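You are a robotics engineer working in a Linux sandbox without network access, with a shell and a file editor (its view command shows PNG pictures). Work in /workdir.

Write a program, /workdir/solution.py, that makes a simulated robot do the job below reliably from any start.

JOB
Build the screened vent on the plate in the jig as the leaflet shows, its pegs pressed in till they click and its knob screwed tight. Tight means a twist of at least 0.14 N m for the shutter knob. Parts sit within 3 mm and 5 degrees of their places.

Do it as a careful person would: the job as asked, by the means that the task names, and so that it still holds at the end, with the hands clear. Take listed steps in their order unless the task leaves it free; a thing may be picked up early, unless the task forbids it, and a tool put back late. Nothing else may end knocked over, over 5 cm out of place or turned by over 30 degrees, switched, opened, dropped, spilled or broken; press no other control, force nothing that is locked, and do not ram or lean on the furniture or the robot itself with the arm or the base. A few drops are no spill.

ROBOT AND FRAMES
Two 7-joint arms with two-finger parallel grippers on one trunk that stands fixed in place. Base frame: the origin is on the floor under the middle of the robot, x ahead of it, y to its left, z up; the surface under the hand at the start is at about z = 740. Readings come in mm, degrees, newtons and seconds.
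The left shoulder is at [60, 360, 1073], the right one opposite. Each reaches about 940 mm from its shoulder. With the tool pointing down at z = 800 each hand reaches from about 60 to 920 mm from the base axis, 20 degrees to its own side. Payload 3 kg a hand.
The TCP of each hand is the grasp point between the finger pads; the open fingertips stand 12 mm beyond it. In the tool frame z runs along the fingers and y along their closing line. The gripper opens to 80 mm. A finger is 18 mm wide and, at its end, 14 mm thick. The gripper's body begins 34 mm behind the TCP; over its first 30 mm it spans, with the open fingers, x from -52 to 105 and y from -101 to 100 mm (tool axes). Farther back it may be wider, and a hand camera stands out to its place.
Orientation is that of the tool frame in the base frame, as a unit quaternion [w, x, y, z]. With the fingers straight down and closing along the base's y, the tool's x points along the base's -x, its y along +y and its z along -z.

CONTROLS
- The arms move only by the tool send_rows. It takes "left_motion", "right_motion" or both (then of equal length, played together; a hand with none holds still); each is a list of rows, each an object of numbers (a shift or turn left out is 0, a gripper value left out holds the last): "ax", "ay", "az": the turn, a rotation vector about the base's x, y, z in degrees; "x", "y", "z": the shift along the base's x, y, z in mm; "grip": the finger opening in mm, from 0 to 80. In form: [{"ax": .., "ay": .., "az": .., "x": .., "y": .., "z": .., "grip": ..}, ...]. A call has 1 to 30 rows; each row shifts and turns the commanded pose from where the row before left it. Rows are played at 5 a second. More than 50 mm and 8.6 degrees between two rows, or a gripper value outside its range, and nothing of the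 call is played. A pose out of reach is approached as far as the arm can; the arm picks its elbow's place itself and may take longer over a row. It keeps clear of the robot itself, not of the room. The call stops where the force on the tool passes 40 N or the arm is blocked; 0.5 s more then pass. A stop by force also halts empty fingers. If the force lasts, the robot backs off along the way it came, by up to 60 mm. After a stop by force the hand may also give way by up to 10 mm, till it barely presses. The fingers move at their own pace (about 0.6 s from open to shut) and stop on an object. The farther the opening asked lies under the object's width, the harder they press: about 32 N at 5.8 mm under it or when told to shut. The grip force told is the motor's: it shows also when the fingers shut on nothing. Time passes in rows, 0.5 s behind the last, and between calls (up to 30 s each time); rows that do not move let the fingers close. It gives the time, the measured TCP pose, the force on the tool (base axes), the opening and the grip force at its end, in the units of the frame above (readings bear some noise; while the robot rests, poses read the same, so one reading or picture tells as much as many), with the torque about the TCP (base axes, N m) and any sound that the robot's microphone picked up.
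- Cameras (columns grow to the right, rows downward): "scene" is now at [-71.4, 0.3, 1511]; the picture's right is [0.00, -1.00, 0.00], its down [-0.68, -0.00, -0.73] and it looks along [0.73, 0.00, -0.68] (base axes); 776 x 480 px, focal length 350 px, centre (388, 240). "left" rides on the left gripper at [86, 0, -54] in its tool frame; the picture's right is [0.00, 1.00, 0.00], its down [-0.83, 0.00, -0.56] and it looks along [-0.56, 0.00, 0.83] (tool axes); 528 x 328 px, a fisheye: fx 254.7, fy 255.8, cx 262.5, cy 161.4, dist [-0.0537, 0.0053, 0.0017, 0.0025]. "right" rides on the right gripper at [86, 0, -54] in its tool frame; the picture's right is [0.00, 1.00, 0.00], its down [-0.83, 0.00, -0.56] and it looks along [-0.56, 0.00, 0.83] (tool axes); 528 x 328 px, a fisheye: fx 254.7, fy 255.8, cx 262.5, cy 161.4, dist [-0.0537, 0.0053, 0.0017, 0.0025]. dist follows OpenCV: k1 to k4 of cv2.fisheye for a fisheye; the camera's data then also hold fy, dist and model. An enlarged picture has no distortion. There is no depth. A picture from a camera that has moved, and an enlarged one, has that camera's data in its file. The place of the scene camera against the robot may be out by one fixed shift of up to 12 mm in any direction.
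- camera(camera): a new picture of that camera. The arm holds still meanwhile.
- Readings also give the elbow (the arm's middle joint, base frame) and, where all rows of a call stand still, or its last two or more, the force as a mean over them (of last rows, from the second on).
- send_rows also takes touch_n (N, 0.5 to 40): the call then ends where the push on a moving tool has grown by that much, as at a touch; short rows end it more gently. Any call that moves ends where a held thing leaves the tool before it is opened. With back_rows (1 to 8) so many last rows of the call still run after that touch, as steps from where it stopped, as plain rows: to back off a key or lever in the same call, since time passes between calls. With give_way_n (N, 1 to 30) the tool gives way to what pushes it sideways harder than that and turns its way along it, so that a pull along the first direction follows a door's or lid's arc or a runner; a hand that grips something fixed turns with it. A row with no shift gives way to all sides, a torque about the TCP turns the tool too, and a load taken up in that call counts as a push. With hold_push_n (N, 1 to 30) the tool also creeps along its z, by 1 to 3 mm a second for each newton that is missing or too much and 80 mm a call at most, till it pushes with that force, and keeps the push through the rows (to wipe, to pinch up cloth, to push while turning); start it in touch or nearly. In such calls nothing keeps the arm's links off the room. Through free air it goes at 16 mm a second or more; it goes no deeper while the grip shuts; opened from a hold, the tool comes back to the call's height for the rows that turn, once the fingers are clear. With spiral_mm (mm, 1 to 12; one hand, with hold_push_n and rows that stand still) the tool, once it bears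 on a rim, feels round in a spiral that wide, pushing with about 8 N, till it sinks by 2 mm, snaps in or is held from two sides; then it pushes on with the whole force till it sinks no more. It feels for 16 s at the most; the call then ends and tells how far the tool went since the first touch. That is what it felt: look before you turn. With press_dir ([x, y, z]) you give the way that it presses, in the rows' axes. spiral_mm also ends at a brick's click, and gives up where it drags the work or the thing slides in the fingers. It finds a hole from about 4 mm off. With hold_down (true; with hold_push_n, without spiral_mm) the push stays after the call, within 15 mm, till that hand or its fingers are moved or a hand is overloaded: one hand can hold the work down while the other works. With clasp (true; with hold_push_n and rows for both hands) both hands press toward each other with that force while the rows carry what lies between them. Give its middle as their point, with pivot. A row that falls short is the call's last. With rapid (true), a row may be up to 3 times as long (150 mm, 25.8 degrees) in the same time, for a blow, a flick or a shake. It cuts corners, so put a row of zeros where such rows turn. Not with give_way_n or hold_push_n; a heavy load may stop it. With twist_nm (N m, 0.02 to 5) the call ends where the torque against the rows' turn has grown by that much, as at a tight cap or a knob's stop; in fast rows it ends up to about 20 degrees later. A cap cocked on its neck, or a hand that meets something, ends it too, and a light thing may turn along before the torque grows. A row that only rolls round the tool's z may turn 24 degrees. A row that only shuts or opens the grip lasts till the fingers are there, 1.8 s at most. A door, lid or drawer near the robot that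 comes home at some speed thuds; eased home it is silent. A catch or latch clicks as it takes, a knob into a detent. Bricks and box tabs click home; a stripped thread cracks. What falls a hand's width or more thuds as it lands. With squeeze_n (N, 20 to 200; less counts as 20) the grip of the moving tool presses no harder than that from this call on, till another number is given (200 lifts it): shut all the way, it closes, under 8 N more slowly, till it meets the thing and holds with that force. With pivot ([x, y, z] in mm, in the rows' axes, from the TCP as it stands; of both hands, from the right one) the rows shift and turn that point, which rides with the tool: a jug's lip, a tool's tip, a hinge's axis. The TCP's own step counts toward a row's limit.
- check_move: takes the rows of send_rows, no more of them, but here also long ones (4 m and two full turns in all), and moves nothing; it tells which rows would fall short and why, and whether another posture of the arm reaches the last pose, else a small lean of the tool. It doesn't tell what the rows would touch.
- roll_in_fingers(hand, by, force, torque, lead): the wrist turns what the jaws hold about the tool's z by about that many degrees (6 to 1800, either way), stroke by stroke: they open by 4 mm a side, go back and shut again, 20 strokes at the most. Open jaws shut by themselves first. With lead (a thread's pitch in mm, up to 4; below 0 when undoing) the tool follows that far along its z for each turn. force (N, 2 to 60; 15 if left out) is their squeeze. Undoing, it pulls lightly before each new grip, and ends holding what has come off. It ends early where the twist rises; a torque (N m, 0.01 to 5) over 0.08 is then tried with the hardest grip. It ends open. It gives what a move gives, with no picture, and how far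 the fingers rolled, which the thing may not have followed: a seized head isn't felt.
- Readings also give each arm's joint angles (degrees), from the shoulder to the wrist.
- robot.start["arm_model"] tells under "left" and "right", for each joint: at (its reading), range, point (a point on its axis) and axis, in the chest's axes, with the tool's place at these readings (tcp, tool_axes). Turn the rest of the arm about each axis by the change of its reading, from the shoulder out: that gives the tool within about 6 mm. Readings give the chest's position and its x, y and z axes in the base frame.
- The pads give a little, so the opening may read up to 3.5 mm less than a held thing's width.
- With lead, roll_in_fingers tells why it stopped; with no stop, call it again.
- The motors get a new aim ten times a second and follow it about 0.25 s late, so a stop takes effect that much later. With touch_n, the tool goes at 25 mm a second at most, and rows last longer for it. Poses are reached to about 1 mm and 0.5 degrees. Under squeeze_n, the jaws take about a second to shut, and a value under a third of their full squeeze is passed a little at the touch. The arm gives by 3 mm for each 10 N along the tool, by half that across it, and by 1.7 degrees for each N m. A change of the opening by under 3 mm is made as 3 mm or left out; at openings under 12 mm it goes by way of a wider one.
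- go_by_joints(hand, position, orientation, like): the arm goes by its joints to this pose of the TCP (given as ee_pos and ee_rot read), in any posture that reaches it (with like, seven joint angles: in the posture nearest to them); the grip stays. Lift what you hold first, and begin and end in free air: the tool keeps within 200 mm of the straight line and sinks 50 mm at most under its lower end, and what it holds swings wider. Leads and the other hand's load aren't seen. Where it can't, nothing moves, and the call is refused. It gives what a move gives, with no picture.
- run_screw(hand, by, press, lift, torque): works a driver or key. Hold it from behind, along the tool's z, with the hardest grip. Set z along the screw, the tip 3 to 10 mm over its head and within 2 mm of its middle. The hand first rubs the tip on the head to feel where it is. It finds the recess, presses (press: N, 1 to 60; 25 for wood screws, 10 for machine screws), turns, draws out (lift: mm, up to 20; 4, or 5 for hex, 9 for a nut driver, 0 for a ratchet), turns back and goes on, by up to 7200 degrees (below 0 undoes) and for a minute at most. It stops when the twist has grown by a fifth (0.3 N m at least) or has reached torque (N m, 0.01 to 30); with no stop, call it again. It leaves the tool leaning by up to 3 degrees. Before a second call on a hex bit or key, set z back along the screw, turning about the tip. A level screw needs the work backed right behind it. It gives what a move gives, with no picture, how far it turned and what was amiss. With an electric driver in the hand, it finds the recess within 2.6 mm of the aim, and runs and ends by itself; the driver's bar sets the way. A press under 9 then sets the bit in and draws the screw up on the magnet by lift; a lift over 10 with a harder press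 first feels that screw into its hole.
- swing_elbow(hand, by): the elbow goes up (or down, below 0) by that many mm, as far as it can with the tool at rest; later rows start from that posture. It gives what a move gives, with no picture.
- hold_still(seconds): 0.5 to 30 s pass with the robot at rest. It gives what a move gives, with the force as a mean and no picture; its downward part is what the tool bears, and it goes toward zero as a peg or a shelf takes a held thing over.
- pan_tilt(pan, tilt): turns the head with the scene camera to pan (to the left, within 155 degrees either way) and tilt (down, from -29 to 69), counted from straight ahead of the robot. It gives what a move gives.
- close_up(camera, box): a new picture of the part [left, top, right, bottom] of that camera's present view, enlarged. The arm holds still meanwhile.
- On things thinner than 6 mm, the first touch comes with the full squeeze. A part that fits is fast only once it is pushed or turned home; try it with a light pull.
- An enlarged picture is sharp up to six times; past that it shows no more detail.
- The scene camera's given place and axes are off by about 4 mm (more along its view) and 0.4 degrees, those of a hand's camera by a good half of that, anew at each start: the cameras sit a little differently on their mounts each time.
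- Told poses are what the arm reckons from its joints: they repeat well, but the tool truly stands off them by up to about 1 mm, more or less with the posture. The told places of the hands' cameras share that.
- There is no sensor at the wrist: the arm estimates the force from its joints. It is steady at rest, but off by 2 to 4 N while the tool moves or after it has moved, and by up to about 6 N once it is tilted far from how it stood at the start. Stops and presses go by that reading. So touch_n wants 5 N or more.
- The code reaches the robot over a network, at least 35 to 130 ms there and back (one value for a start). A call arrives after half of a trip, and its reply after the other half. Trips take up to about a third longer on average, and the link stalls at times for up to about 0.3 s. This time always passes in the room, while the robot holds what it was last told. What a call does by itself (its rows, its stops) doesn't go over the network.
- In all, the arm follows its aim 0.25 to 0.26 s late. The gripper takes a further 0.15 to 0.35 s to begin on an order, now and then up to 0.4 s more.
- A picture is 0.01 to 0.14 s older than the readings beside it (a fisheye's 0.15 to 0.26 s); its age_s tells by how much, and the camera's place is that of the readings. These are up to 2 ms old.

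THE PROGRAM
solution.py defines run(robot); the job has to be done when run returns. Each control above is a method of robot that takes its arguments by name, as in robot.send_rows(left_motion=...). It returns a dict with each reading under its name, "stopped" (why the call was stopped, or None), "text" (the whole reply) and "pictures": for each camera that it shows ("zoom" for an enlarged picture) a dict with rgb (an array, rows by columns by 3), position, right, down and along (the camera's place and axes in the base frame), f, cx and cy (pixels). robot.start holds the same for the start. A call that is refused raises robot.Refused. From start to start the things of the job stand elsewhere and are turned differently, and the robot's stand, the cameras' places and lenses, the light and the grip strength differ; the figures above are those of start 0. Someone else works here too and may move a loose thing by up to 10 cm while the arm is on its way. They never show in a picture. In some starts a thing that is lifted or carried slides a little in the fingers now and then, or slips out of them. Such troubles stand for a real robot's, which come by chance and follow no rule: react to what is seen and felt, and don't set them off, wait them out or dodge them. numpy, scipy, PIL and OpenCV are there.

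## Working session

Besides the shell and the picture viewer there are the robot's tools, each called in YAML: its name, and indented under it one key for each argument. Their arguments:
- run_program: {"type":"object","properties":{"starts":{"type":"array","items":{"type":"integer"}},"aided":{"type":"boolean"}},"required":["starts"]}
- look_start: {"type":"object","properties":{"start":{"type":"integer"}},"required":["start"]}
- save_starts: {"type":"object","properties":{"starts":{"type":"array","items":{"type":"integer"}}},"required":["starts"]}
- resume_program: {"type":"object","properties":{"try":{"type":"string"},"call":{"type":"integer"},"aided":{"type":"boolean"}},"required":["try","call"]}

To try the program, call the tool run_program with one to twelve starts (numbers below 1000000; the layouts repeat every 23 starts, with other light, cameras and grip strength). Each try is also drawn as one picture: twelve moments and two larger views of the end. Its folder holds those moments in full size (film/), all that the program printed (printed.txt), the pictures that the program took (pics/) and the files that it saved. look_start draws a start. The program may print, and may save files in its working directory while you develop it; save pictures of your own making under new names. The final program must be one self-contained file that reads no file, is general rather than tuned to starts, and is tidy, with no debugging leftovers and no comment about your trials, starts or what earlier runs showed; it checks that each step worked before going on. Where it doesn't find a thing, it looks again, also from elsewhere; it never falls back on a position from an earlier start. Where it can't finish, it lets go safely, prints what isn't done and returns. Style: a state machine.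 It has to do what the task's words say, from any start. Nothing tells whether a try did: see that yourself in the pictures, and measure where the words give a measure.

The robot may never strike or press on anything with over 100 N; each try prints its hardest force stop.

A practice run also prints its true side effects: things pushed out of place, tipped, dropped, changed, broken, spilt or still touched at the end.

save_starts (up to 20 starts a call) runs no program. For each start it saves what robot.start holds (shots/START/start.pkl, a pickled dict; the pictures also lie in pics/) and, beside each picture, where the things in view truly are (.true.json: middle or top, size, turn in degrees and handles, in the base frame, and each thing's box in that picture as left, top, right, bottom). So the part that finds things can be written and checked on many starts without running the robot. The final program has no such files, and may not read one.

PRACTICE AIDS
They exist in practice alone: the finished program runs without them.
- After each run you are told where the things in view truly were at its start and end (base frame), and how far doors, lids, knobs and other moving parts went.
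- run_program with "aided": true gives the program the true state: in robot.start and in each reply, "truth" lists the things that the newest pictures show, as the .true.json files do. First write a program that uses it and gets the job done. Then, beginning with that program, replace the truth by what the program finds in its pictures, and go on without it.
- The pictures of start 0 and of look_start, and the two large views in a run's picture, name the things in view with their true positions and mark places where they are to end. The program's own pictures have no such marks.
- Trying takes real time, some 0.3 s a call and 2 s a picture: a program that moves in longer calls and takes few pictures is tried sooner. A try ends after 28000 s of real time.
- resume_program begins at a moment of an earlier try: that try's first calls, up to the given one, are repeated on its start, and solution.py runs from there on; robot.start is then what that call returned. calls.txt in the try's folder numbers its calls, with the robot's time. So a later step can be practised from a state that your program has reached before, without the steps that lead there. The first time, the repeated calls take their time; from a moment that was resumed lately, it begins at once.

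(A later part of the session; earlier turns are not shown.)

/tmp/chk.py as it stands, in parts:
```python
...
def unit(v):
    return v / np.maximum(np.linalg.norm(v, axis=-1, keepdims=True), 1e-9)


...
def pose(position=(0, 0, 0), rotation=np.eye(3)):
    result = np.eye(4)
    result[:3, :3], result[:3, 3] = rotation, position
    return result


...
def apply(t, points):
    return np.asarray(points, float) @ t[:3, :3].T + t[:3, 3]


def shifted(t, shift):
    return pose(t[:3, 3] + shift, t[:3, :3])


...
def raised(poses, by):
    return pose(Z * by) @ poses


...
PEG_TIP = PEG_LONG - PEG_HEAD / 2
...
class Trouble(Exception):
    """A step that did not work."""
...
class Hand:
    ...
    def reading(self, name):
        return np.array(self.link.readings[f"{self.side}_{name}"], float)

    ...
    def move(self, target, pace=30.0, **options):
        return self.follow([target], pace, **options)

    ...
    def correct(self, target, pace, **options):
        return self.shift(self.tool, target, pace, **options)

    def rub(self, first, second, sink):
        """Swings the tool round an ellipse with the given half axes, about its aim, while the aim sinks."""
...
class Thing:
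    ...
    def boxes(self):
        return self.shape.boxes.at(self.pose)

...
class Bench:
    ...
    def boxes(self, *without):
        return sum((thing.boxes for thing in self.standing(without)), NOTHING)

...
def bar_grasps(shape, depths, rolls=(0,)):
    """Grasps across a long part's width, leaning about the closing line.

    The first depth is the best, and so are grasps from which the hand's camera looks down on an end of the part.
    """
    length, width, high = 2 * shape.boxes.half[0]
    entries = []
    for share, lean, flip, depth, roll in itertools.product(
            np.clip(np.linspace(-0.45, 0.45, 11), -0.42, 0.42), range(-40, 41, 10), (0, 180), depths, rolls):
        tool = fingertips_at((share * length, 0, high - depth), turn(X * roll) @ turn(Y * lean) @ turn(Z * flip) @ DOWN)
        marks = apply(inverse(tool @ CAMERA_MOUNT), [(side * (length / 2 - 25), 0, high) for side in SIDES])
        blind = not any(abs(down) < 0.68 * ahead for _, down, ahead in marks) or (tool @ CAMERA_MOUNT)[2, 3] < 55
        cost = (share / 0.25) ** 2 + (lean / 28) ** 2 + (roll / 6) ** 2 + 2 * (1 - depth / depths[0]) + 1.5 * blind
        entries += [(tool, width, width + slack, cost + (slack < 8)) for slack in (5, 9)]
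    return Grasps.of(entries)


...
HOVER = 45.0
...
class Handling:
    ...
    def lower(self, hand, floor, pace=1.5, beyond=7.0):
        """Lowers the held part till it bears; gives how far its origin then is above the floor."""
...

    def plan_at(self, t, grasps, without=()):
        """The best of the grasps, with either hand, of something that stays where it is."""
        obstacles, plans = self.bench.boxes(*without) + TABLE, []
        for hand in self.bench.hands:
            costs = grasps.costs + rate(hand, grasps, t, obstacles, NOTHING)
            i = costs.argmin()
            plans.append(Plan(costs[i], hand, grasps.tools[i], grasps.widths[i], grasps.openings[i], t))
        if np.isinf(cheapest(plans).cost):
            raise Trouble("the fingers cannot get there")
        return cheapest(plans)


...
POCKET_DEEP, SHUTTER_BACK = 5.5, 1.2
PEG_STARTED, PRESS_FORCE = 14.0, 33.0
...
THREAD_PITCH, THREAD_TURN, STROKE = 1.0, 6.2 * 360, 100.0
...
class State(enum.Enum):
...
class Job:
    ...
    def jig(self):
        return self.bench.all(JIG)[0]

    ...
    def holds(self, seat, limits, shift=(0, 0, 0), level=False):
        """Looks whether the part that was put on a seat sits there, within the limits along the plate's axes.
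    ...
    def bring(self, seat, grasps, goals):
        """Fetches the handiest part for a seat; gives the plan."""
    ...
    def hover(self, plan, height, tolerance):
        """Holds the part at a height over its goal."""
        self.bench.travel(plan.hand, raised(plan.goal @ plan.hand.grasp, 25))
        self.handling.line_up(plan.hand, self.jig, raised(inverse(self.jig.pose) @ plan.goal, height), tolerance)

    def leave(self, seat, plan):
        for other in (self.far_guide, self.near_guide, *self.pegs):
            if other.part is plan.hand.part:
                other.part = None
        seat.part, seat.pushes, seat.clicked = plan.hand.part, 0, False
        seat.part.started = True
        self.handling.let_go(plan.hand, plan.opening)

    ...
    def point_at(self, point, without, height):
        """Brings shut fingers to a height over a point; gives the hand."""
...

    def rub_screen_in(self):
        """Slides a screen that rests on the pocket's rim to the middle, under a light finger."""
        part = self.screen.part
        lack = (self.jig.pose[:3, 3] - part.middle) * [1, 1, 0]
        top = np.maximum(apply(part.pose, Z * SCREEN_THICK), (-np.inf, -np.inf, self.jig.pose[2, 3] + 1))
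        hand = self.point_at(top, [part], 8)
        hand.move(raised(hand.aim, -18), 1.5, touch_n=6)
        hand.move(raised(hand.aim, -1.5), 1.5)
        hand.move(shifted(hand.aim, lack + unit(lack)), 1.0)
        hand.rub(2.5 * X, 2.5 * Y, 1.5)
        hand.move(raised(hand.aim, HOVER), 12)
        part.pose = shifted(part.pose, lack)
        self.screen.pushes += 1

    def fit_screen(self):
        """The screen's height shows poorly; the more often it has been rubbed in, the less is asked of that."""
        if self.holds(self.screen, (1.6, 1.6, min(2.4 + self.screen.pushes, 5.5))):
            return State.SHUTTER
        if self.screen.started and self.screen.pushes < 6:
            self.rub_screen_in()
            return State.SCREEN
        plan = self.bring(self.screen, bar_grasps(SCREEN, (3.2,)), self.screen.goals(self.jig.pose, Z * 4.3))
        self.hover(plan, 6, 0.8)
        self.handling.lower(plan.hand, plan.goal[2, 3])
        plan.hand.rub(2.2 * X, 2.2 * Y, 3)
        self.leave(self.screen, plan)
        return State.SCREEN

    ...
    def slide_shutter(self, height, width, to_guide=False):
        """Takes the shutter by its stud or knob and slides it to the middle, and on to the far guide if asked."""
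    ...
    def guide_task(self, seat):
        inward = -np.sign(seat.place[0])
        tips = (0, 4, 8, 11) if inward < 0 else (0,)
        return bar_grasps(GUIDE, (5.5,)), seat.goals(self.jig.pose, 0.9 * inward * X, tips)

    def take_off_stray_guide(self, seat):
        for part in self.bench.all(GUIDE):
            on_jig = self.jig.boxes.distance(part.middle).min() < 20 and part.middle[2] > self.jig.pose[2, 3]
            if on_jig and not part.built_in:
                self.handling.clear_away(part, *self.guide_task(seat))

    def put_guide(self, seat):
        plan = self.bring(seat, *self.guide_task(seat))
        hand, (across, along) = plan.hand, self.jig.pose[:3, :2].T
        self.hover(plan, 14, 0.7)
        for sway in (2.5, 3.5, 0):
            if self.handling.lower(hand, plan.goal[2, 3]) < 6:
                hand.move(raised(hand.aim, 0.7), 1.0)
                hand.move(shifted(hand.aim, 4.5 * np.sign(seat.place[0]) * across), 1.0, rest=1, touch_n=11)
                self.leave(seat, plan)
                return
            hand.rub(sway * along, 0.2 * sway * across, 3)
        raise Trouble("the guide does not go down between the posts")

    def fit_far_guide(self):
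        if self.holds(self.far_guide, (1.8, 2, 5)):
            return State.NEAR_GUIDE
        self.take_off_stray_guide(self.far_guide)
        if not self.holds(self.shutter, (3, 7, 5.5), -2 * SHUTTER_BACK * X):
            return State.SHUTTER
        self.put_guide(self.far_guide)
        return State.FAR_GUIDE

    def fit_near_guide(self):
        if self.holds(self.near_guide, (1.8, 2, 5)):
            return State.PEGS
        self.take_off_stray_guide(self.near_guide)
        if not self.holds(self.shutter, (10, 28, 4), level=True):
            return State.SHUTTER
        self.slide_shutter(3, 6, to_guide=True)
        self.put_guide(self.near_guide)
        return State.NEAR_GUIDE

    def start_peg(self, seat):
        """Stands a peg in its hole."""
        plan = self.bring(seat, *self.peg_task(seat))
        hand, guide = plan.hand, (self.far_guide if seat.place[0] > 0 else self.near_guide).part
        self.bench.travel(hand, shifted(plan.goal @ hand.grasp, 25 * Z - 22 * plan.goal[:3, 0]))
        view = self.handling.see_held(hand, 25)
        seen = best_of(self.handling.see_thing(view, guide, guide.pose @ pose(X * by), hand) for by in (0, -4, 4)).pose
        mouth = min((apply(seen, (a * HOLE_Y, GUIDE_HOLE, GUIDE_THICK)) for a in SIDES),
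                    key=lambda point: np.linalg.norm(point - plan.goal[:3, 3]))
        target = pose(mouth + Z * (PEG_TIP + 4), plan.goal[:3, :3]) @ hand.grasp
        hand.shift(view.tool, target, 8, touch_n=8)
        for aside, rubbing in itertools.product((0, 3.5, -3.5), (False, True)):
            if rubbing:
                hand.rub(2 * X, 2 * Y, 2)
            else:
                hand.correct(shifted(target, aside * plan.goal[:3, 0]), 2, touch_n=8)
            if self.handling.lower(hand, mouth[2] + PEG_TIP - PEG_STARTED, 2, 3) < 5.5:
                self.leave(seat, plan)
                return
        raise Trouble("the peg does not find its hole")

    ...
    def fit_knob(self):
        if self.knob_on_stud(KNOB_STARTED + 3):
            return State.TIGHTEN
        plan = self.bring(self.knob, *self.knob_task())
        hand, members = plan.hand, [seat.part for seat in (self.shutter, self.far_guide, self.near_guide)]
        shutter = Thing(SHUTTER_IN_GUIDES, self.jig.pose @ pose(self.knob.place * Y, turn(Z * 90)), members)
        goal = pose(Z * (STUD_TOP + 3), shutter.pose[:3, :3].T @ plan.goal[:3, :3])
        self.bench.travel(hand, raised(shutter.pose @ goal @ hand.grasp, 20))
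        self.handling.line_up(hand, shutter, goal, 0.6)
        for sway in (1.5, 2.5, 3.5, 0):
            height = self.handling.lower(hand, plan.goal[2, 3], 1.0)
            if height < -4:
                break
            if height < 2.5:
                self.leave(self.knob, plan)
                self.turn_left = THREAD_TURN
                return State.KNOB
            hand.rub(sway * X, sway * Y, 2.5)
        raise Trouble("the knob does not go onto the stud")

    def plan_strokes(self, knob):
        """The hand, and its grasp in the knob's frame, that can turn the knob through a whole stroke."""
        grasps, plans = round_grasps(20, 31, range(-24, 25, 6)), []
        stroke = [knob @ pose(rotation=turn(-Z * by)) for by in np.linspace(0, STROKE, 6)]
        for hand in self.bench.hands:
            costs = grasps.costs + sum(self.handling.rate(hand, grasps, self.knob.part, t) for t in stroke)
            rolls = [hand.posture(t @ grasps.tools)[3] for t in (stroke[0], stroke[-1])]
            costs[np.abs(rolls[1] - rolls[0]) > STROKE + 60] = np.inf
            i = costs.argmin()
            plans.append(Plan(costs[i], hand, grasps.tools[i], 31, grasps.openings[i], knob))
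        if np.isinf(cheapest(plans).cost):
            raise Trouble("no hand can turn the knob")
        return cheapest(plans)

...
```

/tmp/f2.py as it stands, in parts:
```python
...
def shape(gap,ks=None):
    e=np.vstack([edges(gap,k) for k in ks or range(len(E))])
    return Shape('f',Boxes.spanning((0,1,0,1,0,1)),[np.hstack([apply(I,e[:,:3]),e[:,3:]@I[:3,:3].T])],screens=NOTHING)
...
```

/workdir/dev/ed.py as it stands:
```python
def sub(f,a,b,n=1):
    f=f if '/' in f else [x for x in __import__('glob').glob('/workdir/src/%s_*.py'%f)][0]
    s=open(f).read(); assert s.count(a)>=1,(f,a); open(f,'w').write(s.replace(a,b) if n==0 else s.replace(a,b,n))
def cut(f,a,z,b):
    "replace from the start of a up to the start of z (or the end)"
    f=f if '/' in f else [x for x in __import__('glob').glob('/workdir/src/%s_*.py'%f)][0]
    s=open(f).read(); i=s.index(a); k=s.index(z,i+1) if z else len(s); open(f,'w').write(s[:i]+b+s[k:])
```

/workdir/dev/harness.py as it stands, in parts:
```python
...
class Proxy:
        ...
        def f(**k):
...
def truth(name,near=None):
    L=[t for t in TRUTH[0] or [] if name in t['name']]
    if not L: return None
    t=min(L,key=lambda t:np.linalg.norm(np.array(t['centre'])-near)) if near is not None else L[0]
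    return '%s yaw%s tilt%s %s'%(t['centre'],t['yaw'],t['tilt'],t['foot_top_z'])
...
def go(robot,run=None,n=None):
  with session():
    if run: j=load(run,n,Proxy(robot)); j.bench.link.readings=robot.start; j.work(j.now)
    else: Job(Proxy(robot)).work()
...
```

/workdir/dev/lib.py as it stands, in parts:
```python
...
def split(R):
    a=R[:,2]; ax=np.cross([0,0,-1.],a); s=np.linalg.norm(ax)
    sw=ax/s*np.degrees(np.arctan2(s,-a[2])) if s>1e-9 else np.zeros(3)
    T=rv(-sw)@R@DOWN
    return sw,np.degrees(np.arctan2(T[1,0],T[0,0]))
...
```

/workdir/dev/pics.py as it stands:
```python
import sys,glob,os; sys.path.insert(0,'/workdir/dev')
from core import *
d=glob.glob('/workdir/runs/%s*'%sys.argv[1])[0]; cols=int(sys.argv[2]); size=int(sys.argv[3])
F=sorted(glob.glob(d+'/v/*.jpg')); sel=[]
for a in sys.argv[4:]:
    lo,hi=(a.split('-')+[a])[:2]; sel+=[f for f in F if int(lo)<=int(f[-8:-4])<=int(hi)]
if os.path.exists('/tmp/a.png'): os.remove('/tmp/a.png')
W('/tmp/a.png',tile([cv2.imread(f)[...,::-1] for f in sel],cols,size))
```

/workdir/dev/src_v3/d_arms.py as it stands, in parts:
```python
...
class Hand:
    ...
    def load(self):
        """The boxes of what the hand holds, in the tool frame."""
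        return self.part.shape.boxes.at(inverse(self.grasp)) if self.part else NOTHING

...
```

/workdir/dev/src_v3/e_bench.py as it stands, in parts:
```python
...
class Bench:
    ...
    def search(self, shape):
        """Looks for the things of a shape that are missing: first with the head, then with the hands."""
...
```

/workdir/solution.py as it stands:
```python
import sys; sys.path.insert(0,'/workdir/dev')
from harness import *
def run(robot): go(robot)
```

View /tmp/a.png

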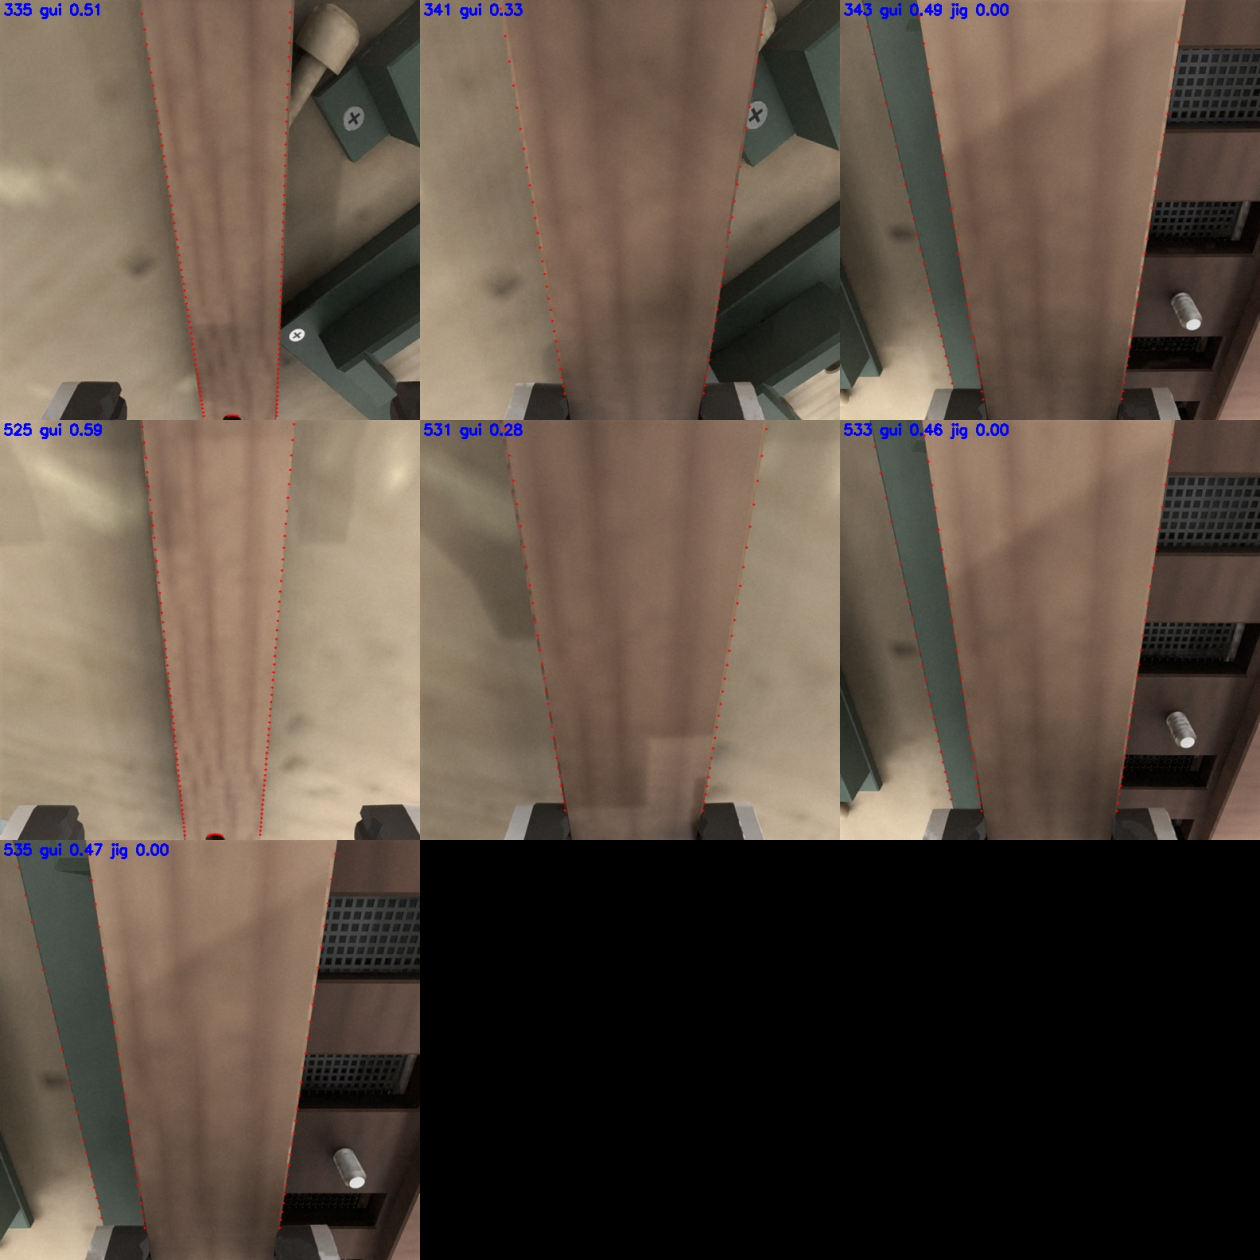

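```bash
cd /workdir; cat > /tmp/w/gstat2.py <<'E'
import glob,re,pickle,os,collections,numpy as np
R=collections.defaultdict(list)
for d in sorted(glob.glob('/workdir/runs/03[5-7]_start*')+glob.glob('/workdir/runs/046_start*')):
    L=open(d+'/log.txt').read().split('\n'); st=None; last=None
    for l in L:
        p=l.split()
        if len(p)<2: continue
        if p[1]=='STATE': st=p[2]; last=None
        if st in('FAR_GUIDE','NEAR_GUIDE'):
            if p[1]=='pick': g=re.search(r'(left|right) g<([-0-9.]+) \S+ \S+ y([-0-9.]+) z\[([-0-9.]+)',l).groups()
            if p[1:3]==['=','see_thing']: js=p[4]
            if p[1]=='lack': last=int(p[0])
            if p[1]=='height' and last:
                T=pickle.load(open(d+'/v/%04d.pkl'%last,'rb'))['truth'] or []; last=None
                G=[t for t in T if 'guide' in t['name'] and t['centre'][2]>783]
                if G:
                    y=G[0]['centre'][1]; e=y-min((-130,-80,-30,20,70,170),key=lambda a:abs(a-y))
                    R[(st[0],)+g].append('%+d/%s'%(e,js[:4]))
for k in sorted(R): print(k,' '.join(R[k]))
E
python /tmp/w/gstat2.py; n=$(grep "does not find" runs/046_start113/log.txt | head -1 | awk '{print $1}'); W=190 dev/lg 046_start113 $((n-24)) $((n+1)) | grep -E "pick|held|height|TROUBLE|see_thing" | cut -c1-175
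```

```text
('F', 'left', '-40.8', '0.0', '0.17') +0/0.77 +0/0.82
('F', 'left', '-93.6', '0.0', '0.17') +1/0.72 +0/0.73
('F', 'left', '-94.8', '-180.0', '0.34') +2/0.00 +0/0.00
('F', 'left', '-95.9', '-180.0', '0.5') +1/0.00 +1/0.00 +1/0.00 +0/0.69 +0/0.00 +1/0.00 +1/0.72
('F', 'left', '-96.9', '-180.0', '0.64') +1/0.60
('F', 'right', '61.8', '0.0', '-0.34') +1/0.38 -1/0.39 -1/0.43 +0/0.48
('F', 'right', '93.6', '-180.0', '-0.17') -1/0.81 +0/0.79 -1/0.81 +0/0.78 +0/0.82
('F', 'right', '93.6', '0.0', '-0.17') -2/0.00 +0/0.00
('F', 'right', '94.8', '0.0', '-0.34') -1/0.00 -1/0.00 +0/0.00 -1/0.00 -1/0.00 -2/0.00 -3/0.00 -2/0.00 +0/0.00 +0/0.00 +1/0.00 -2/0.00 -1/0.00
('N', 'left', '-19.8', '-180.0', '0.0') +0/0.00 +2/0.00 +1/0.00 +2/0.00 +3/0.00 +2/0.00 +1/0.00 +3/0.00 +3/0.00
('N', 'left', '19.8', '-180.0', '0.0') -1/0.00 +0/0.70
('N', 'left', '95.9', '0.0', '-0.5') +1/0.00
('N', 'right', '-19.8', '0.0', '0.0') +1/0.61 +0/0.76 +1/0.69 +1/0.62 +0/0.78 +0/0.79 -3/0.23 +0/0.76 +0/0.76 +1/0.61 +0/0.71 +0/0.65 +0/0.73 +1/0.79 +0/0.73 +0/0.74 -20/0.74 +1/0.79 +0/0.80 +0/0.75
('N', 'right', '-21.0', '0.0', '0.17') -1/0.73 -1/0.00 -1/0.76 +0/0.75
('N', 'right', '-40.8', '0.0', '0.17') +0/0.77
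('N', 'right', '-60.6', '0.0', '0.17') +0/0.78 +0/0.79 -1/0.76 -1/0.71
('N', 'right', '57.0', '-180.0', '0.34') +0/0.75 +0/0.76 +0/0.77
 504 = see_thing Fit 0.47/0.48 <480.2 -168.7 747.9 y89.4 z[0.01, 0.99, 0.14]> 
 510 held Fit 0.60/0.69 <480.8 -169.4 774.7 y89.4 z[0.01, 0.99, 0.14]> moved <-1.5 -0.1 -0.6 y0.0>
 512 held Fit 0.41/0.54 <745.6 -46.1 832.3 y0.2> moved <0.0 -0.0 0.0 y0.0>
 512 = see_thing Fit 0.74/0.76 <770.6 -129.2 768.0 y-269.7> 
 512 = see_thing Fit 0.14/0.52 <770.5 -135.7 768.1 y-269.9> 
 512 = see_thing Fit 0.74/0.76 <770.6 -129.2 768.0 y-269.7> 
 515 height 11.7
 517 height 11.3
 519 height 11.0
 521 height 10.7
 523 height 11.6
 525 height 11.0
 525 TROUBLE the peg does not find its hole
```

```bash
cd /workdir; PYTHONPATH=dev python - <<'E'
from ed import *
sub('f',"abs(down) < 0.68 * ahead","abs(down) < 0.55 * ahead")
sub('g','''    def plan_at(self, t, grasps, without=()):''','''    def feel_in(self, hand, floor, limit, sways, sink, **lowering):
        """Lowers the held part, and rubs it round with each sway while it stays over the limit; gives its height."""
        height = self.lower(hand, floor, **lowering)
        for first, second in sways:
            if height > limit:
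                hand.rub(first, second, sink)
                height = self.lower(hand, floor, **lowering)
        return height

    def plan_at(self, t, grasps, without=()):''')
cut('h','    def rub_screen_in(self):','    def fit_screen(self):','''    def rub_in(self, seat, across):
        """Slides a part that rests on a rim to its seat, under a light finger that then sways along and across."""
        part = seat.part
        lack = (apply(self.jig.pose, seat.place) - part.pose[:3, 3]) * [1, 1, 0]
        top = apply(part.pose, Z * 2 * part.shape.boxes.half[0, 2])
        hand = self.point_at(np.maximum(top, (-np.inf, -np.inf, self.jig.pose[2, 3] + 1)), [part], 8)
        hand.move(raised(hand.aim, -18), 1.5, touch_n=6)
        hand.move(raised(hand.aim, -1.5), 1.5)
        hand.move(shifted(hand.aim, lack + unit(lack)), 1.0)
        log('dragged', fmt(hand.tool), hand.reading('contact_force'), truth(part.shape.name, top))
        hand.rub(across * X, 2.5 * Y, 1.5)
        log('rubbed', fmt(hand.tool), hand.reading('contact_force'), truth(part.shape.name, top))
        hand.move(raised(hand.aim, HOVER), 12)
        part.pose = shifted(part.pose, lack)
        seat.pushes += 1

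''')
sub('h',"self.rub_screen_in()","self.rub_in(self.screen, 2.5)")
cut('h','    def put_guide(self, seat):','    def start_peg(self, seat):','''    def put_guide(self, seat):
        plan = self.bring(seat, *self.guide_task(seat))
        hand, outward, along = plan.hand, np.sign(seat.place[0]) * self.jig.pose[:3, 0], self.jig.pose[:3, 1]
        self.hover(plan, 14, 0.7)
        over, sways = hand.tool, [(sway * along, 0.2 * sway * outward) for sway in (2.5, 3.5)]
        for aside in (0, 1.3, -1.0):
            if aside:
                hand.correct(shifted(over, aside * outward), 2, touch_n=8)
            if self.handling.feel_in(hand, plan.goal[2, 3], 6, sways, 3) <= 6:
                hand.move(raised(hand.aim, 0.7), 1.0)
                hand.move(shifted(hand.aim, 4.5 * outward), 1.0, rest=1, touch_n=11)
                self.leave(seat, plan)
                return
        raise Trouble("the guide does not go down between the posts")

    def guide_holds(self, seat):
        """Looks whether a guide sits right; one that is only started is rubbed in, or else taken off."""
        while not self.holds(seat, (1.8, 2, 5)):
            if not seat.started or seat.pushes >= 2:
                self.take_off_stray_guide(seat)
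                return False
            self.rub_in(seat, 0)
        return True

    def fit_far_guide(self):
        if self.guide_holds(self.far_guide):
            return State.NEAR_GUIDE
        if not self.holds(self.shutter, (3, 7, 5.5), -2 * SHUTTER_BACK * X):
            return State.SHUTTER
        self.put_guide(self.far_guide)
        return State.FAR_GUIDE

    def fit_near_guide(self):
        if self.guide_holds(self.near_guide):
            return State.PEGS
        if not self.holds(self.shutter, (10, 28, 4), level=True):
            return State.SHUTTER
        self.slide_shutter(3, 6, to_guide=True)
        self.put_guide(self.near_guide)
        return State.NEAR_GUIDE

''')
cut('h','        for aside, rubbing in itertools.product((0, 3.5, -3.5)','        raise Trouble("the peg does not find','''        for aside in (0, 3.5, -3.5):
            hand.correct(shifted(target, aside * plan.goal[:3, 0]), 2, touch_n=8)
            floor = mouth[2] + PEG_TIP - PEG_STARTED
            if self.handling.feel_in(hand, floor, 5.5, [(2 * X, 2 * Y)], 2, pace=2, beyond=3) <= 5.5:
                self.leave(seat, plan)
                return
''')
cut('h','        for sway in (1.5, 2.5, 3.5, 0):','    def plan_strokes(','''        sways = [(sway * X, sway * Y) for sway in (1.5, 2.5, 3.5)]
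        if not -4 < self.handling.feel_in(hand, plan.goal[2, 3], 2.5, sways, 2.5, pace=1.0) <= 2.5:
            raise Trouble("the knob does not go onto the stud")
        self.leave(self.knob, plan)
        self.turn_left = THREAD_TURN
        return State.KNOB

''')
E
python dev/build.py /tmp/chk.py
python - <<'E'
import pickle
for n in (504,510,512):
    T=pickle.load(open('/workdir/runs/046_start113/v/%04d.pkl'%n,'rb'))['truth']
    print(n,[(t['name'][:10],t['centre'],t['tilt'],t['foot_top_z']) for t in T if 'peg' in t['name'] or 'guide' in t['name']])
E
W=190 dev/lg 046_start113 511 530 | grep -E "> (left|right)" | cut -c1-110; python dev/pics.py 046_start113 3 380 504-513
```

```text
2019 lines
504 [('rebated gu', [771.0, -130.0, 777.0], 0, [768.0, 786.0]), ('rebated gu', [850.0, -130.0, 777.0], 0, [768.0, 786.0]), ('headed peg', [853.0, -45.0, 777.0], 0, [756.0, 799.0]), ('headed peg', [767.0, -215.0, 777.0], 0, [756.0, 799.0]), ('headed peg', [853.0, -215.0, 777.0], 0, [756.0, 799.0]), ('headed peg', [479.0, -182.0, 747.0], 82, [734.0, 759.0])]
510 [('rebated gu', [771.0, -130.0, 777.0], 0, [768.0, 786.0]), ('rebated gu', [850.0, -130.0, 777.0], 0, [768.0, 786.0]), ('headed peg', [853.0, -45.0, 777.0], 0, [756.0, 799.0]), ('headed peg', [767.0, -215.0, 777.0], 0, [756.0, 799.0]), ('headed peg', [853.0, -215.0, 777.0], 0, [756.0, 799.0]), ('headed peg', [480.0, -183.0, 775.0], 88, [764.0, 785.0])]
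512 [('rebated gu', [771.0, -130.0, 777.0], 0, [768.0, 786.0]), ('rebated gu', [850.0, -130.0, 777.0], 0, [768.0, 786.0]), ('headed peg', [853.0, -45.0, 777.0], 0, [756.0, 799.0]), ('headed peg', [767.0, -215.0, 777.0], 0, [756.0, 799.0]), ('headed peg', [853.0, -215.0, 777.0], 0, [756.0, 799.0]), ('headed peg', [744.0, -47.0, 820.0], 6, [798.0, 842.0])]
 513 > left 6 {'touch_n': 8} [761.6, -44.2, 829.6] F [1.4, 2.6, -2.0] T [-0.29, -0.13, -0.3] gap 14.8 
 514 > left 4 {'touch_n': 8} [762.7, -44.5, 829.9] F [2.4, 3.6, -2.7] T [-0.34, -0.11, -0.35] gap 14.8 
 515 > left 13 {'touch_n': 6} [762.5, -45.2, 823.4] F [1.2, 3.5, -2.3] T [-0.28, -0.12, -0.33] gap 14.8 stoppe
 517 > left 10 {'touch_n': 6} [763.0, -45.0, 823.0] F [3.0, 1.8, -2.3] T [-0.18, -0.1, -0.24] gap 14.8 stopped
 518 > left 7 {'touch_n': 8} [765.0, -43.7, 829.2] F [0.2, 2.1, -3.5] T [-0.19, -0.21, -0.27] gap 14.8 
 519 > left 13 {'touch_n': 6} [765.0, -43.8, 822.7] F [1.9, -0.1, -1.2] T [-0.05, -0.06, 0.01] gap 14.8 stoppe
 521 > left 9 {'touch_n': 6} [765.8, -43.6, 822.4] F [2.7, 0.6, -0.9] T [-0.21, -0.1, -0.09] gap 14.8 stopped 
 522 > left 9 {'touch_n': 8} [758.0, -43.8, 830.1] F [1.9, 1.3, -2.5] T [-0.3, -0.24, -0.25] gap 14.8 
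 523 > left 13 {'touch_n': 6} [757.8, -44.5, 823.3] F [1.4, 3.2, -2.0] T [-0.4, -0.28, -0.3] gap 14.8 stopped 
 525 > left 10 {'touch_n': 6} [757.5, -44.3, 822.7] F [2.9, 3.4, -2.3] T [-0.34, -0.23, -0.36] gap 14.7 stoppe
 529 > left 6 {'touch_n': 12} [478.9, -165.8, 759.8] F [0.5, 3.7, -0.7] T [-0.41, 0.07, 0.33] gap 14.7 
 530 > left 7 {'touch_n': 6} [478.4, -164.4, 754.6] F [-0.1, 3.8, -0.3] T [-0.48, -0.03, 0.32] gap 14.7 
```

View /tmp/a.png

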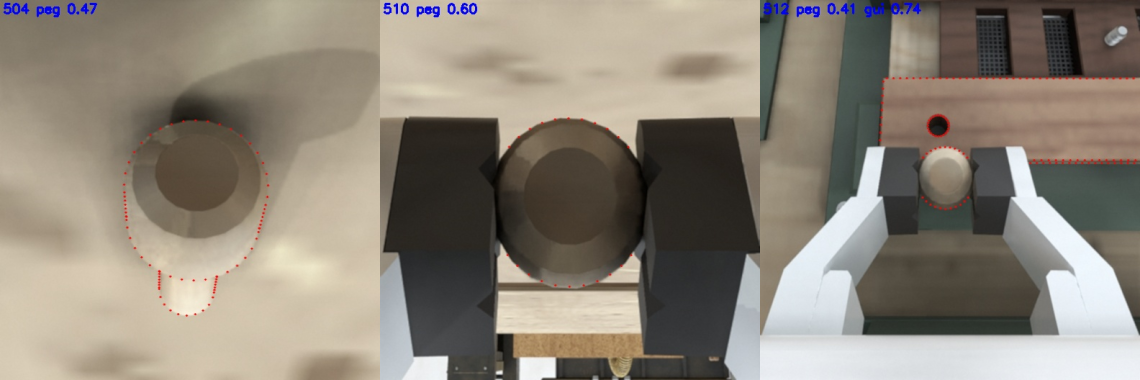

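```bash
cd /workdir; cat > solution.py <<'E'
import sys; sys.path.insert(0,'/workdir/dev')
from harness import *
def run(robot):
    s=1 if int(abs(robot.start['right_ee_pos'][0])*10)%2 else -1
    Job.hover=(lambda f: lambda j,plan,h,tol: f(j,plan._replace(goal=shifted(plan.goal,4*s*Y)) if plan.hand.part.shape is GUIDE else plan,h,tol))(Job.hover)
    Job.fit_pegs=lambda j: State.DONE
    go(robot)
E
```

```text
(no output)
```

run_program:
  starts: [121,115,112,119]
  aided: true

```text
start 121: the program ran to its end; ended at 1441 s after 625 calls; force stops 0; side effects: none; picture: runs/047_start121/film.png
truly, at the start (base frame, mm): insect screen middle [810.0, 288.0, 756.0], turned 0.0 degrees; slotted shutter middle [839.0, 412.0, 764.0], turned 86.0 degrees; rebated guide middle [641.0, -137.0, 749.0], turned 172.0 degrees; rebated guide middle [728.0, -289.0, 749.0], turned -25.0 degrees; headed peg middle [730.0, 223.0, 747.0], turned 104.0 degrees; headed peg middle [631.0, 160.0, 747.0], turned -169.0 degrees; headed peg middle [627.0, -24.0, 747.0], turned -101.0 degrees; headed peg middle [562.0, 19.0, 747.0], turned -63.0 degrees; shutter knob middle [878.0, -139.0, 758.0], turned -147.0 degrees; vent plate middle [810.0, 70.0, 760.0], turned -90.0 degrees
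truly, at the end (base frame, mm): insect screen middle [810.0, 70.0, 765.0], turned -90.0 degrees; slotted shutter middle [919.0, 436.0, 751.0], turned 89.0 degrees; rebated guide middle [641.0, -137.0, 749.0], turned 172.0 degrees; rebated guide middle [728.0, -289.0, 749.0], turned -25.0 degrees; headed peg middle [730.0, 223.0, 747.0], turned 104.0 degrees; headed peg middle [631.0, 160.0, 747.0], turned -169.0 degrees; headed peg middle [627.0, -24.0, 747.0], turned -101.0 degrees; headed peg middle [562.0, 19.0, 747.0], turned -63.0 degrees; shutter knob middle [878.0, -139.0, 758.0], turned -147.0 degrees
the shutter: the shutter is no longer where it was
the shutter: the shutter cannot be taken where it lies
the shutter: the shutter cannot be taken where it lies
the shutter: the shutter cannot be taken where it lies
the shutter: the shutter cannot be taken where it lies
the shutter: the shutter cannot be taken where it lies
the shutter: the shutter cannot be taken where it lies
the shutter: the shutter cannot be taken where it lies
the shutter: the shutter cannot be taken where it lies
the shutter: the shutter cannot be taken where it lies
the shutter: the shutter cannot be taken where it lies
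the shutter: the shutter cannot be taken where it lies
Not done: the shutter, clearing the room round the jig, the far guide, the near guide, the pegs, the knob, tightening the knob, the last check

start 115: the program ran to its end; ended at 893 s after 443 calls; force stops 0; side effects: none; picture: runs/047_start115/film.png
truly, at the start (base frame, mm): insect screen middle [810.0, 188.0, 756.0], turned 0.0 degrees; slotted shutter middle [726.0, 310.0, 759.0], turned 122.0 degrees; rebated guide middle [777.0, -210.0, 749.0], turned -4.0 degrees; rebated guide middle [844.0, -379.0, 749.0], turned 128.0 degrees; headed peg middle [571.0, -111.0, 747.0], turned -136.0 degrees; headed peg middle [591.0, -180.0, 747.0], turned -86.0 degrees; headed peg middle [593.0, 170.0, 747.0], turned -179.0 degrees; headed peg middle [700.0, -30.0, 747.0], turned -73.0 degrees; shutter knob middle [657.0, -303.0, 758.0], turned -9.0 degrees
truly, at the end (base frame, mm): insect screen middle [811.0, -30.0, 765.0], turned -90.0 degrees; slotted shutter middle [811.0, -30.0, 779.0], turned -90.0 degrees; rebated guide middle [770.0, -30.0, 777.0], turned 90.0 degrees; rebated guide middle [850.0, -30.0, 777.0], turned -90.0 degrees; headed peg middle [571.0, -111.0, 747.0], turned -136.0 degrees; headed peg middle [591.0, -180.0, 747.0], turned -86.0 degrees; headed peg middle [593.0, 170.0, 747.0], turned -179.0 degrees; headed peg middle [462.0, -55.0, 747.0], turned -62.0 degrees; shutter knob middle [657.0, -303.0, 758.0], turned -9.0 degrees
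the far guide: the guide does not go down between the posts
the far guide: the guide does not go down between the posts
The vent is built.

start 112: the program ran to its end; ended at 2214 s after 1101 calls; force stops 0; side effects: none; picture: runs/047_start112/film.png
truly, at the start (base frame, mm): insect screen middle [810.0, 88.0, 756.0], turned 0.0 degrees; slotted shutter middle [859.0, 236.0, 761.0], turned 65.0 degrees; rebated guide middle [876.0, -348.0, 749.0], turned 34.0 degrees; rebated guide middle [560.0, -330.0, 749.0], turned 64.0 degrees; headed peg middle [586.0, -148.0, 747.0], turned -73.0 degrees; headed peg middle [596.0, -30.0, 747.0], turned -85.0 degrees; headed peg middle [637.0, -105.0, 747.0], turned -166.0 degrees; headed peg middle [696.0, -409.0, 747.0], turned 92.0 degrees; shutter knob middle [707.0, -276.0, 758.0], turned -31.0 degrees
truly, at the end (base frame, mm): insect screen middle [810.0, -130.0, 765.0], turned 90.0 degrees; slotted shutter middle [806.0, -129.0, 779.0], turned 90.0 degrees; rebated guide middle [876.0, -348.0, 749.0], turned 34.0 degrees; rebated guide middle [561.0, -351.0, 749.0], turned 69.0 degrees; headed peg middle [586.0, -148.0, 747.0], turned -73.0 degrees; headed peg middle [596.0, -30.0, 747.0], turned -85.0 degrees; headed peg middle [637.0, -105.0, 747.0], turned -166.0 degrees; headed peg middle [696.0, -409.0, 747.0], turned 92.0 degrees; shutter knob middle [479.0, -165.0, 758.0], turned -31.0 degrees
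the far guide: the guide does not go down between the posts
the far guide: the guide does not go down between the posts
the far guide: the guide does not go down between the posts
the far guide: the guide does not go down between the posts
the far guide: the guide does not go down between the posts
the far guide: the guide does not go down between the posts
the far guide: the guide does not go down between the posts
the far guide: the guide does not go down between the posts
the far guide: the guide does not go down between the posts
the far guide: the guide does not go down between the posts
the far guide: the guide does not go down between the posts
the far guide: the guide does not go down between the posts
Not done: the far guide, the near guide, the pegs, the knob, tightening the knob, the last check

start 119: the program ran to its end; ended at 575 s after 323 calls; force stops 0; side effects: none; picture: runs/047_start119/film.png
truly, at the start (base frame, mm): insect screen middle [810.0, 388.0, 756.0], turned 0.0 degrees; slotted shutter middle [790.0, 492.0, 765.0], turned -46.0 degrees; rebated guide middle [700.0, -37.0, 749.0], turned 8.0 degrees; rebated guide middle [800.0, -133.0, 749.0], turned 12.0 degrees; headed peg middle [662.0, 94.0, 749.0], turned -36.0 degrees; headed peg middle [667.0, 393.0, 747.0], turned -145.0 degrees; headed peg middle [751.0, 317.0, 754.0], turned 115.0 degrees; headed peg middle [625.0, 202.0, 747.0], turned -140.0 degrees; shutter knob middle [909.0, 194.0, 758.0], turned -14.0 degrees
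truly, at the end (base frame, mm): insect screen middle [810.0, 170.0, 765.0], turned -90.0 degrees; slotted shutter middle [811.0, 170.0, 779.0], turned -90.0 degrees; rebated guide middle [850.0, 170.0, 777.0], turned -90.0 degrees; rebated guide middle [771.0, 170.0, 777.0], turned 90.0 degrees; headed peg middle [479.0, 70.0, 747.0], turned 35.0 degrees; headed peg middle [667.0, 393.0, 747.0], turned -145.0 degrees; headed peg middle [467.0, 158.0, 747.0], turned 155.0 degrees; headed peg middle [625.0, 202.0, 747.0], turned -140.0 degrees; shutter knob middle [481.0, -54.0, 758.0], turned -14.0 degrees
The vent is built.
```

```bash
cd /workdir; for d in runs/047_start*; do echo == $d; awk '/STATE FAR/{f=1} f' $d/log.txt | grep -E "holds.*(777|78[0-9])\.0\] yaw|pick|height|dragged|rubbed|TROUBLE" | sed -E 's/ z\[[^]]*\]//g; s/ +/ /g; s/op[0-9]+ goal.*//; s/plate \[[^]]*\]//; s/guide<[^>]*>//' | cut -c1-140 | awk '$2=="height"{printf "h%s ",$3; next} {print}' | head -22; done
```

```text
== runs/047_start112
 197 pick  Plan 3.8 right g<81.6 0.0 25.0 y0.0> 
h8.9 h8.1 h8.5 h8.6 h8.6 h7.9 h8.4 h8.3 h8.3  231 TROUBLE the guide does not go down between the posts
 275 pick  Plan 3.8 right g<81.6 0.0 25.0 y0.0> 
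h8.5 h8.0 h8.1 h8.0 h7.9 h8.0 h8.5 h8.5 h8.5  304 TROUBLE the guide does not go down between the posts
 347 pick  Plan 3.8 right g<81.6 0.0 25.0 y0.0> 
h9.2 h8.5 h8.4 h8.4 h8.3 h8.3 h8.2 h8.2 h8.2  381 TROUBLE the guide does not go down between the posts
 424 pick  Plan 3.8 right g<81.6 0.0 25.0 y0.0> 
h8.7 h8.2 h7.8 h8.0 h8.1 h8.1 h8.0 h8.0 h8.2  455 TROUBLE the guide does not go down between the posts
 499 pick  Plan 3.8 right g<81.6 0.0 25.0 y0.0> 
h9.1 h8.1 h8.1 h8.4 h8.7 h8.6 h8.5 h8.4 h8.3  530 TROUBLE the guide does not go down between the posts
 573 pick  Plan 3.8 right g<81.6 0.0 25.0 y0.0> 
h9.0 h8.9 h9.1 h8.8 h8.8 h7.5 h8.5 h8.6 h8.5  607 TROUBLE the guide does not go down between the posts
 651 pick  Plan 3.8 right g<81.6 0.0 25.0 y0.0> 
h9.0 h8.5 h8.5 h8.5 h8.6 h8.6 h8.7 h8.7 h8.6  682 TROUBLE the guide does not go down between the posts
 725 pick  Plan 3.8 right g<81.6 0.0 25.0 y0.0> 
h8.8 h9.2 h9.3 h9.1 h8.9 h8.9 h8.9 h8.9 h8.8  759 TROUBLE the guide does not go down between the posts
 803 pick  Plan 3.8 right g<81.6 0.0 25.0 y0.0> 
h9.3 h8.5 h8.6 h8.7 h8.8 h8.0 h8.4 h8.0 h8.2  834 TROUBLE the guide does not go down between the posts
 877 pick  Plan 3.8 right g<81.6 0.0 25.0 y0.0> 
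h9.4 h8.1 h8.2 h8.4 h8.5 h8.6 h8.6 h8.5 h8.6  910 TROUBLE the guide does not go down between the posts
 954 pick  Plan 3.8 right g<81.6 0.0 25.0 y0.0> 
h8.2 h8.1 h8.1 h8.0 h8.0 h8.0 h8.7 h8.1 h8.3  988 TROUBLE the guide does not go down between the posts
== runs/047_start115
 200 pick  Plan 6.8 right g<94.8 0.0 25.0 y0.0> 
h8.1 h8.5 h8.2 h8.8 h8.0 h7.9 h7.7 h7.7 h7.7  232 TROUBLE the guide does not go down between the posts
 281 pick  Plan 6.8 right g<94.8 0.0 25.0 y0.0> 
h8.5 h8.5 h8.1 h8.2 h8.0 h8.1 h7.9 h8.1 h7.9  316 TROUBLE the guide does not go down between the posts
 362 pick  Plan 6.8 right g<94.8 0.0 25.0 y0.0> 
h8.3 h1.5  389 holds Fit 0.65/0.68 <849.6 -30.4 767.8 y-89.9> [0. 0.3 0.6]  [849.0, -30.0, 777.0] yaw-90.0 tilt0 [768.0, 786.0]
 407 pick  Plan 0.1 right g<-19.8 0.0 24.0 y0.0> 
h5.7  429 holds Fit 0.65/0.68 <771.7 -34.9 772.6 y89.8> [ 1.9 5.2 10.5]  [770.0, -35.0, 781.0] yaw90.0 tilt2 [768.0, 794.0]
 435 dragged <768.3 -28.2 800.5 y0.2> [-0.6 -0.2 0. ] [770.0, -30.0, 777.0] yaw90.0 tilt0 [768.0, 786.0]
 436 rubbed <768.6 -27.0 799.0 y0.2> [-1.1 -1.5 -1.6] [770.0, -30.0, 777.0] yaw90.0 tilt0 [768.0, 786.0]
 442 holds Fit 0.68/0.73 <770.5 -29.3 768.4 y-270.0> [0.3 0.5 1.5]  [770.0, -30.0, 777.0] yaw90.0 tilt0 [768.0, 786.0]
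== runs/047_start119
 197 pick  Plan 2.5 left g<-40.8 0.0 24.6 y0.0> 
h3.9  227 holds Fit 0.63/0.71 <851.8 165.7 771.3 y-89.8> [ 2.1 5.3 10.1]  [850.0, 165.0, 781.0] yaw-90.0 tilt2 [768.0, 794.0]
 233 dragged <851.2 172.8 801.9 y0.3> [ 1.8 0.5 -0.2] [849.0, 170.0, 777.0] yaw-90.0 tilt0 [768.0, 786.0]
 234 rubbed <851.5 173.5 801.2 y0.3> [ 0.8 0.7 -0.4] [849.0, 170.0, 777.0] yaw-90.0 tilt0 [768.0, 786.0]
 241 holds Fit 0.75/0.75 <849.6 171.4 767.1 y-90.1> [0.3 0.1 0. ]  [849.0, 170.0, 777.0] yaw-90.0 tilt0 [768.0, 786.0]
 261 pick  Plan 0.3 right g<-19.8 0.0 15.5 y0.0> 
 279 pick  Plan 0.1 left g<19.8 0.0 24.0 y-180.0> 
h10.4 h5.2  309 holds Fit 0.73/0.75 <770.7 166.3 772.6 y89.6> [0.9 5.2 7.6]  [770.0, 166.0, 781.0] yaw90.0 tilt2 [768.0, 794.0]
 315 dragged <770.7 173.1 801.5 y-0.1> [ 1.3 0.1 -1.2] [771.0, 170.0, 777.0] yaw90.0 tilt0 [768.0, 786.0]
 316 rubbed <770.4 173.4 799.5 y-0.1> [ 1. 0.8 -0.4] [771.0, 170.0, 777.0] yaw90.0 tilt0 [768.0, 786.0]
 322 holds Fit 0.75/0.77 <771.0 171.2 768.1 y-270.0> [0.5 0.4 0.1]  [771.0, 170.0, 777.0] yaw90.0 tilt0 [768.0, 786.0]
== runs/047_start121
```

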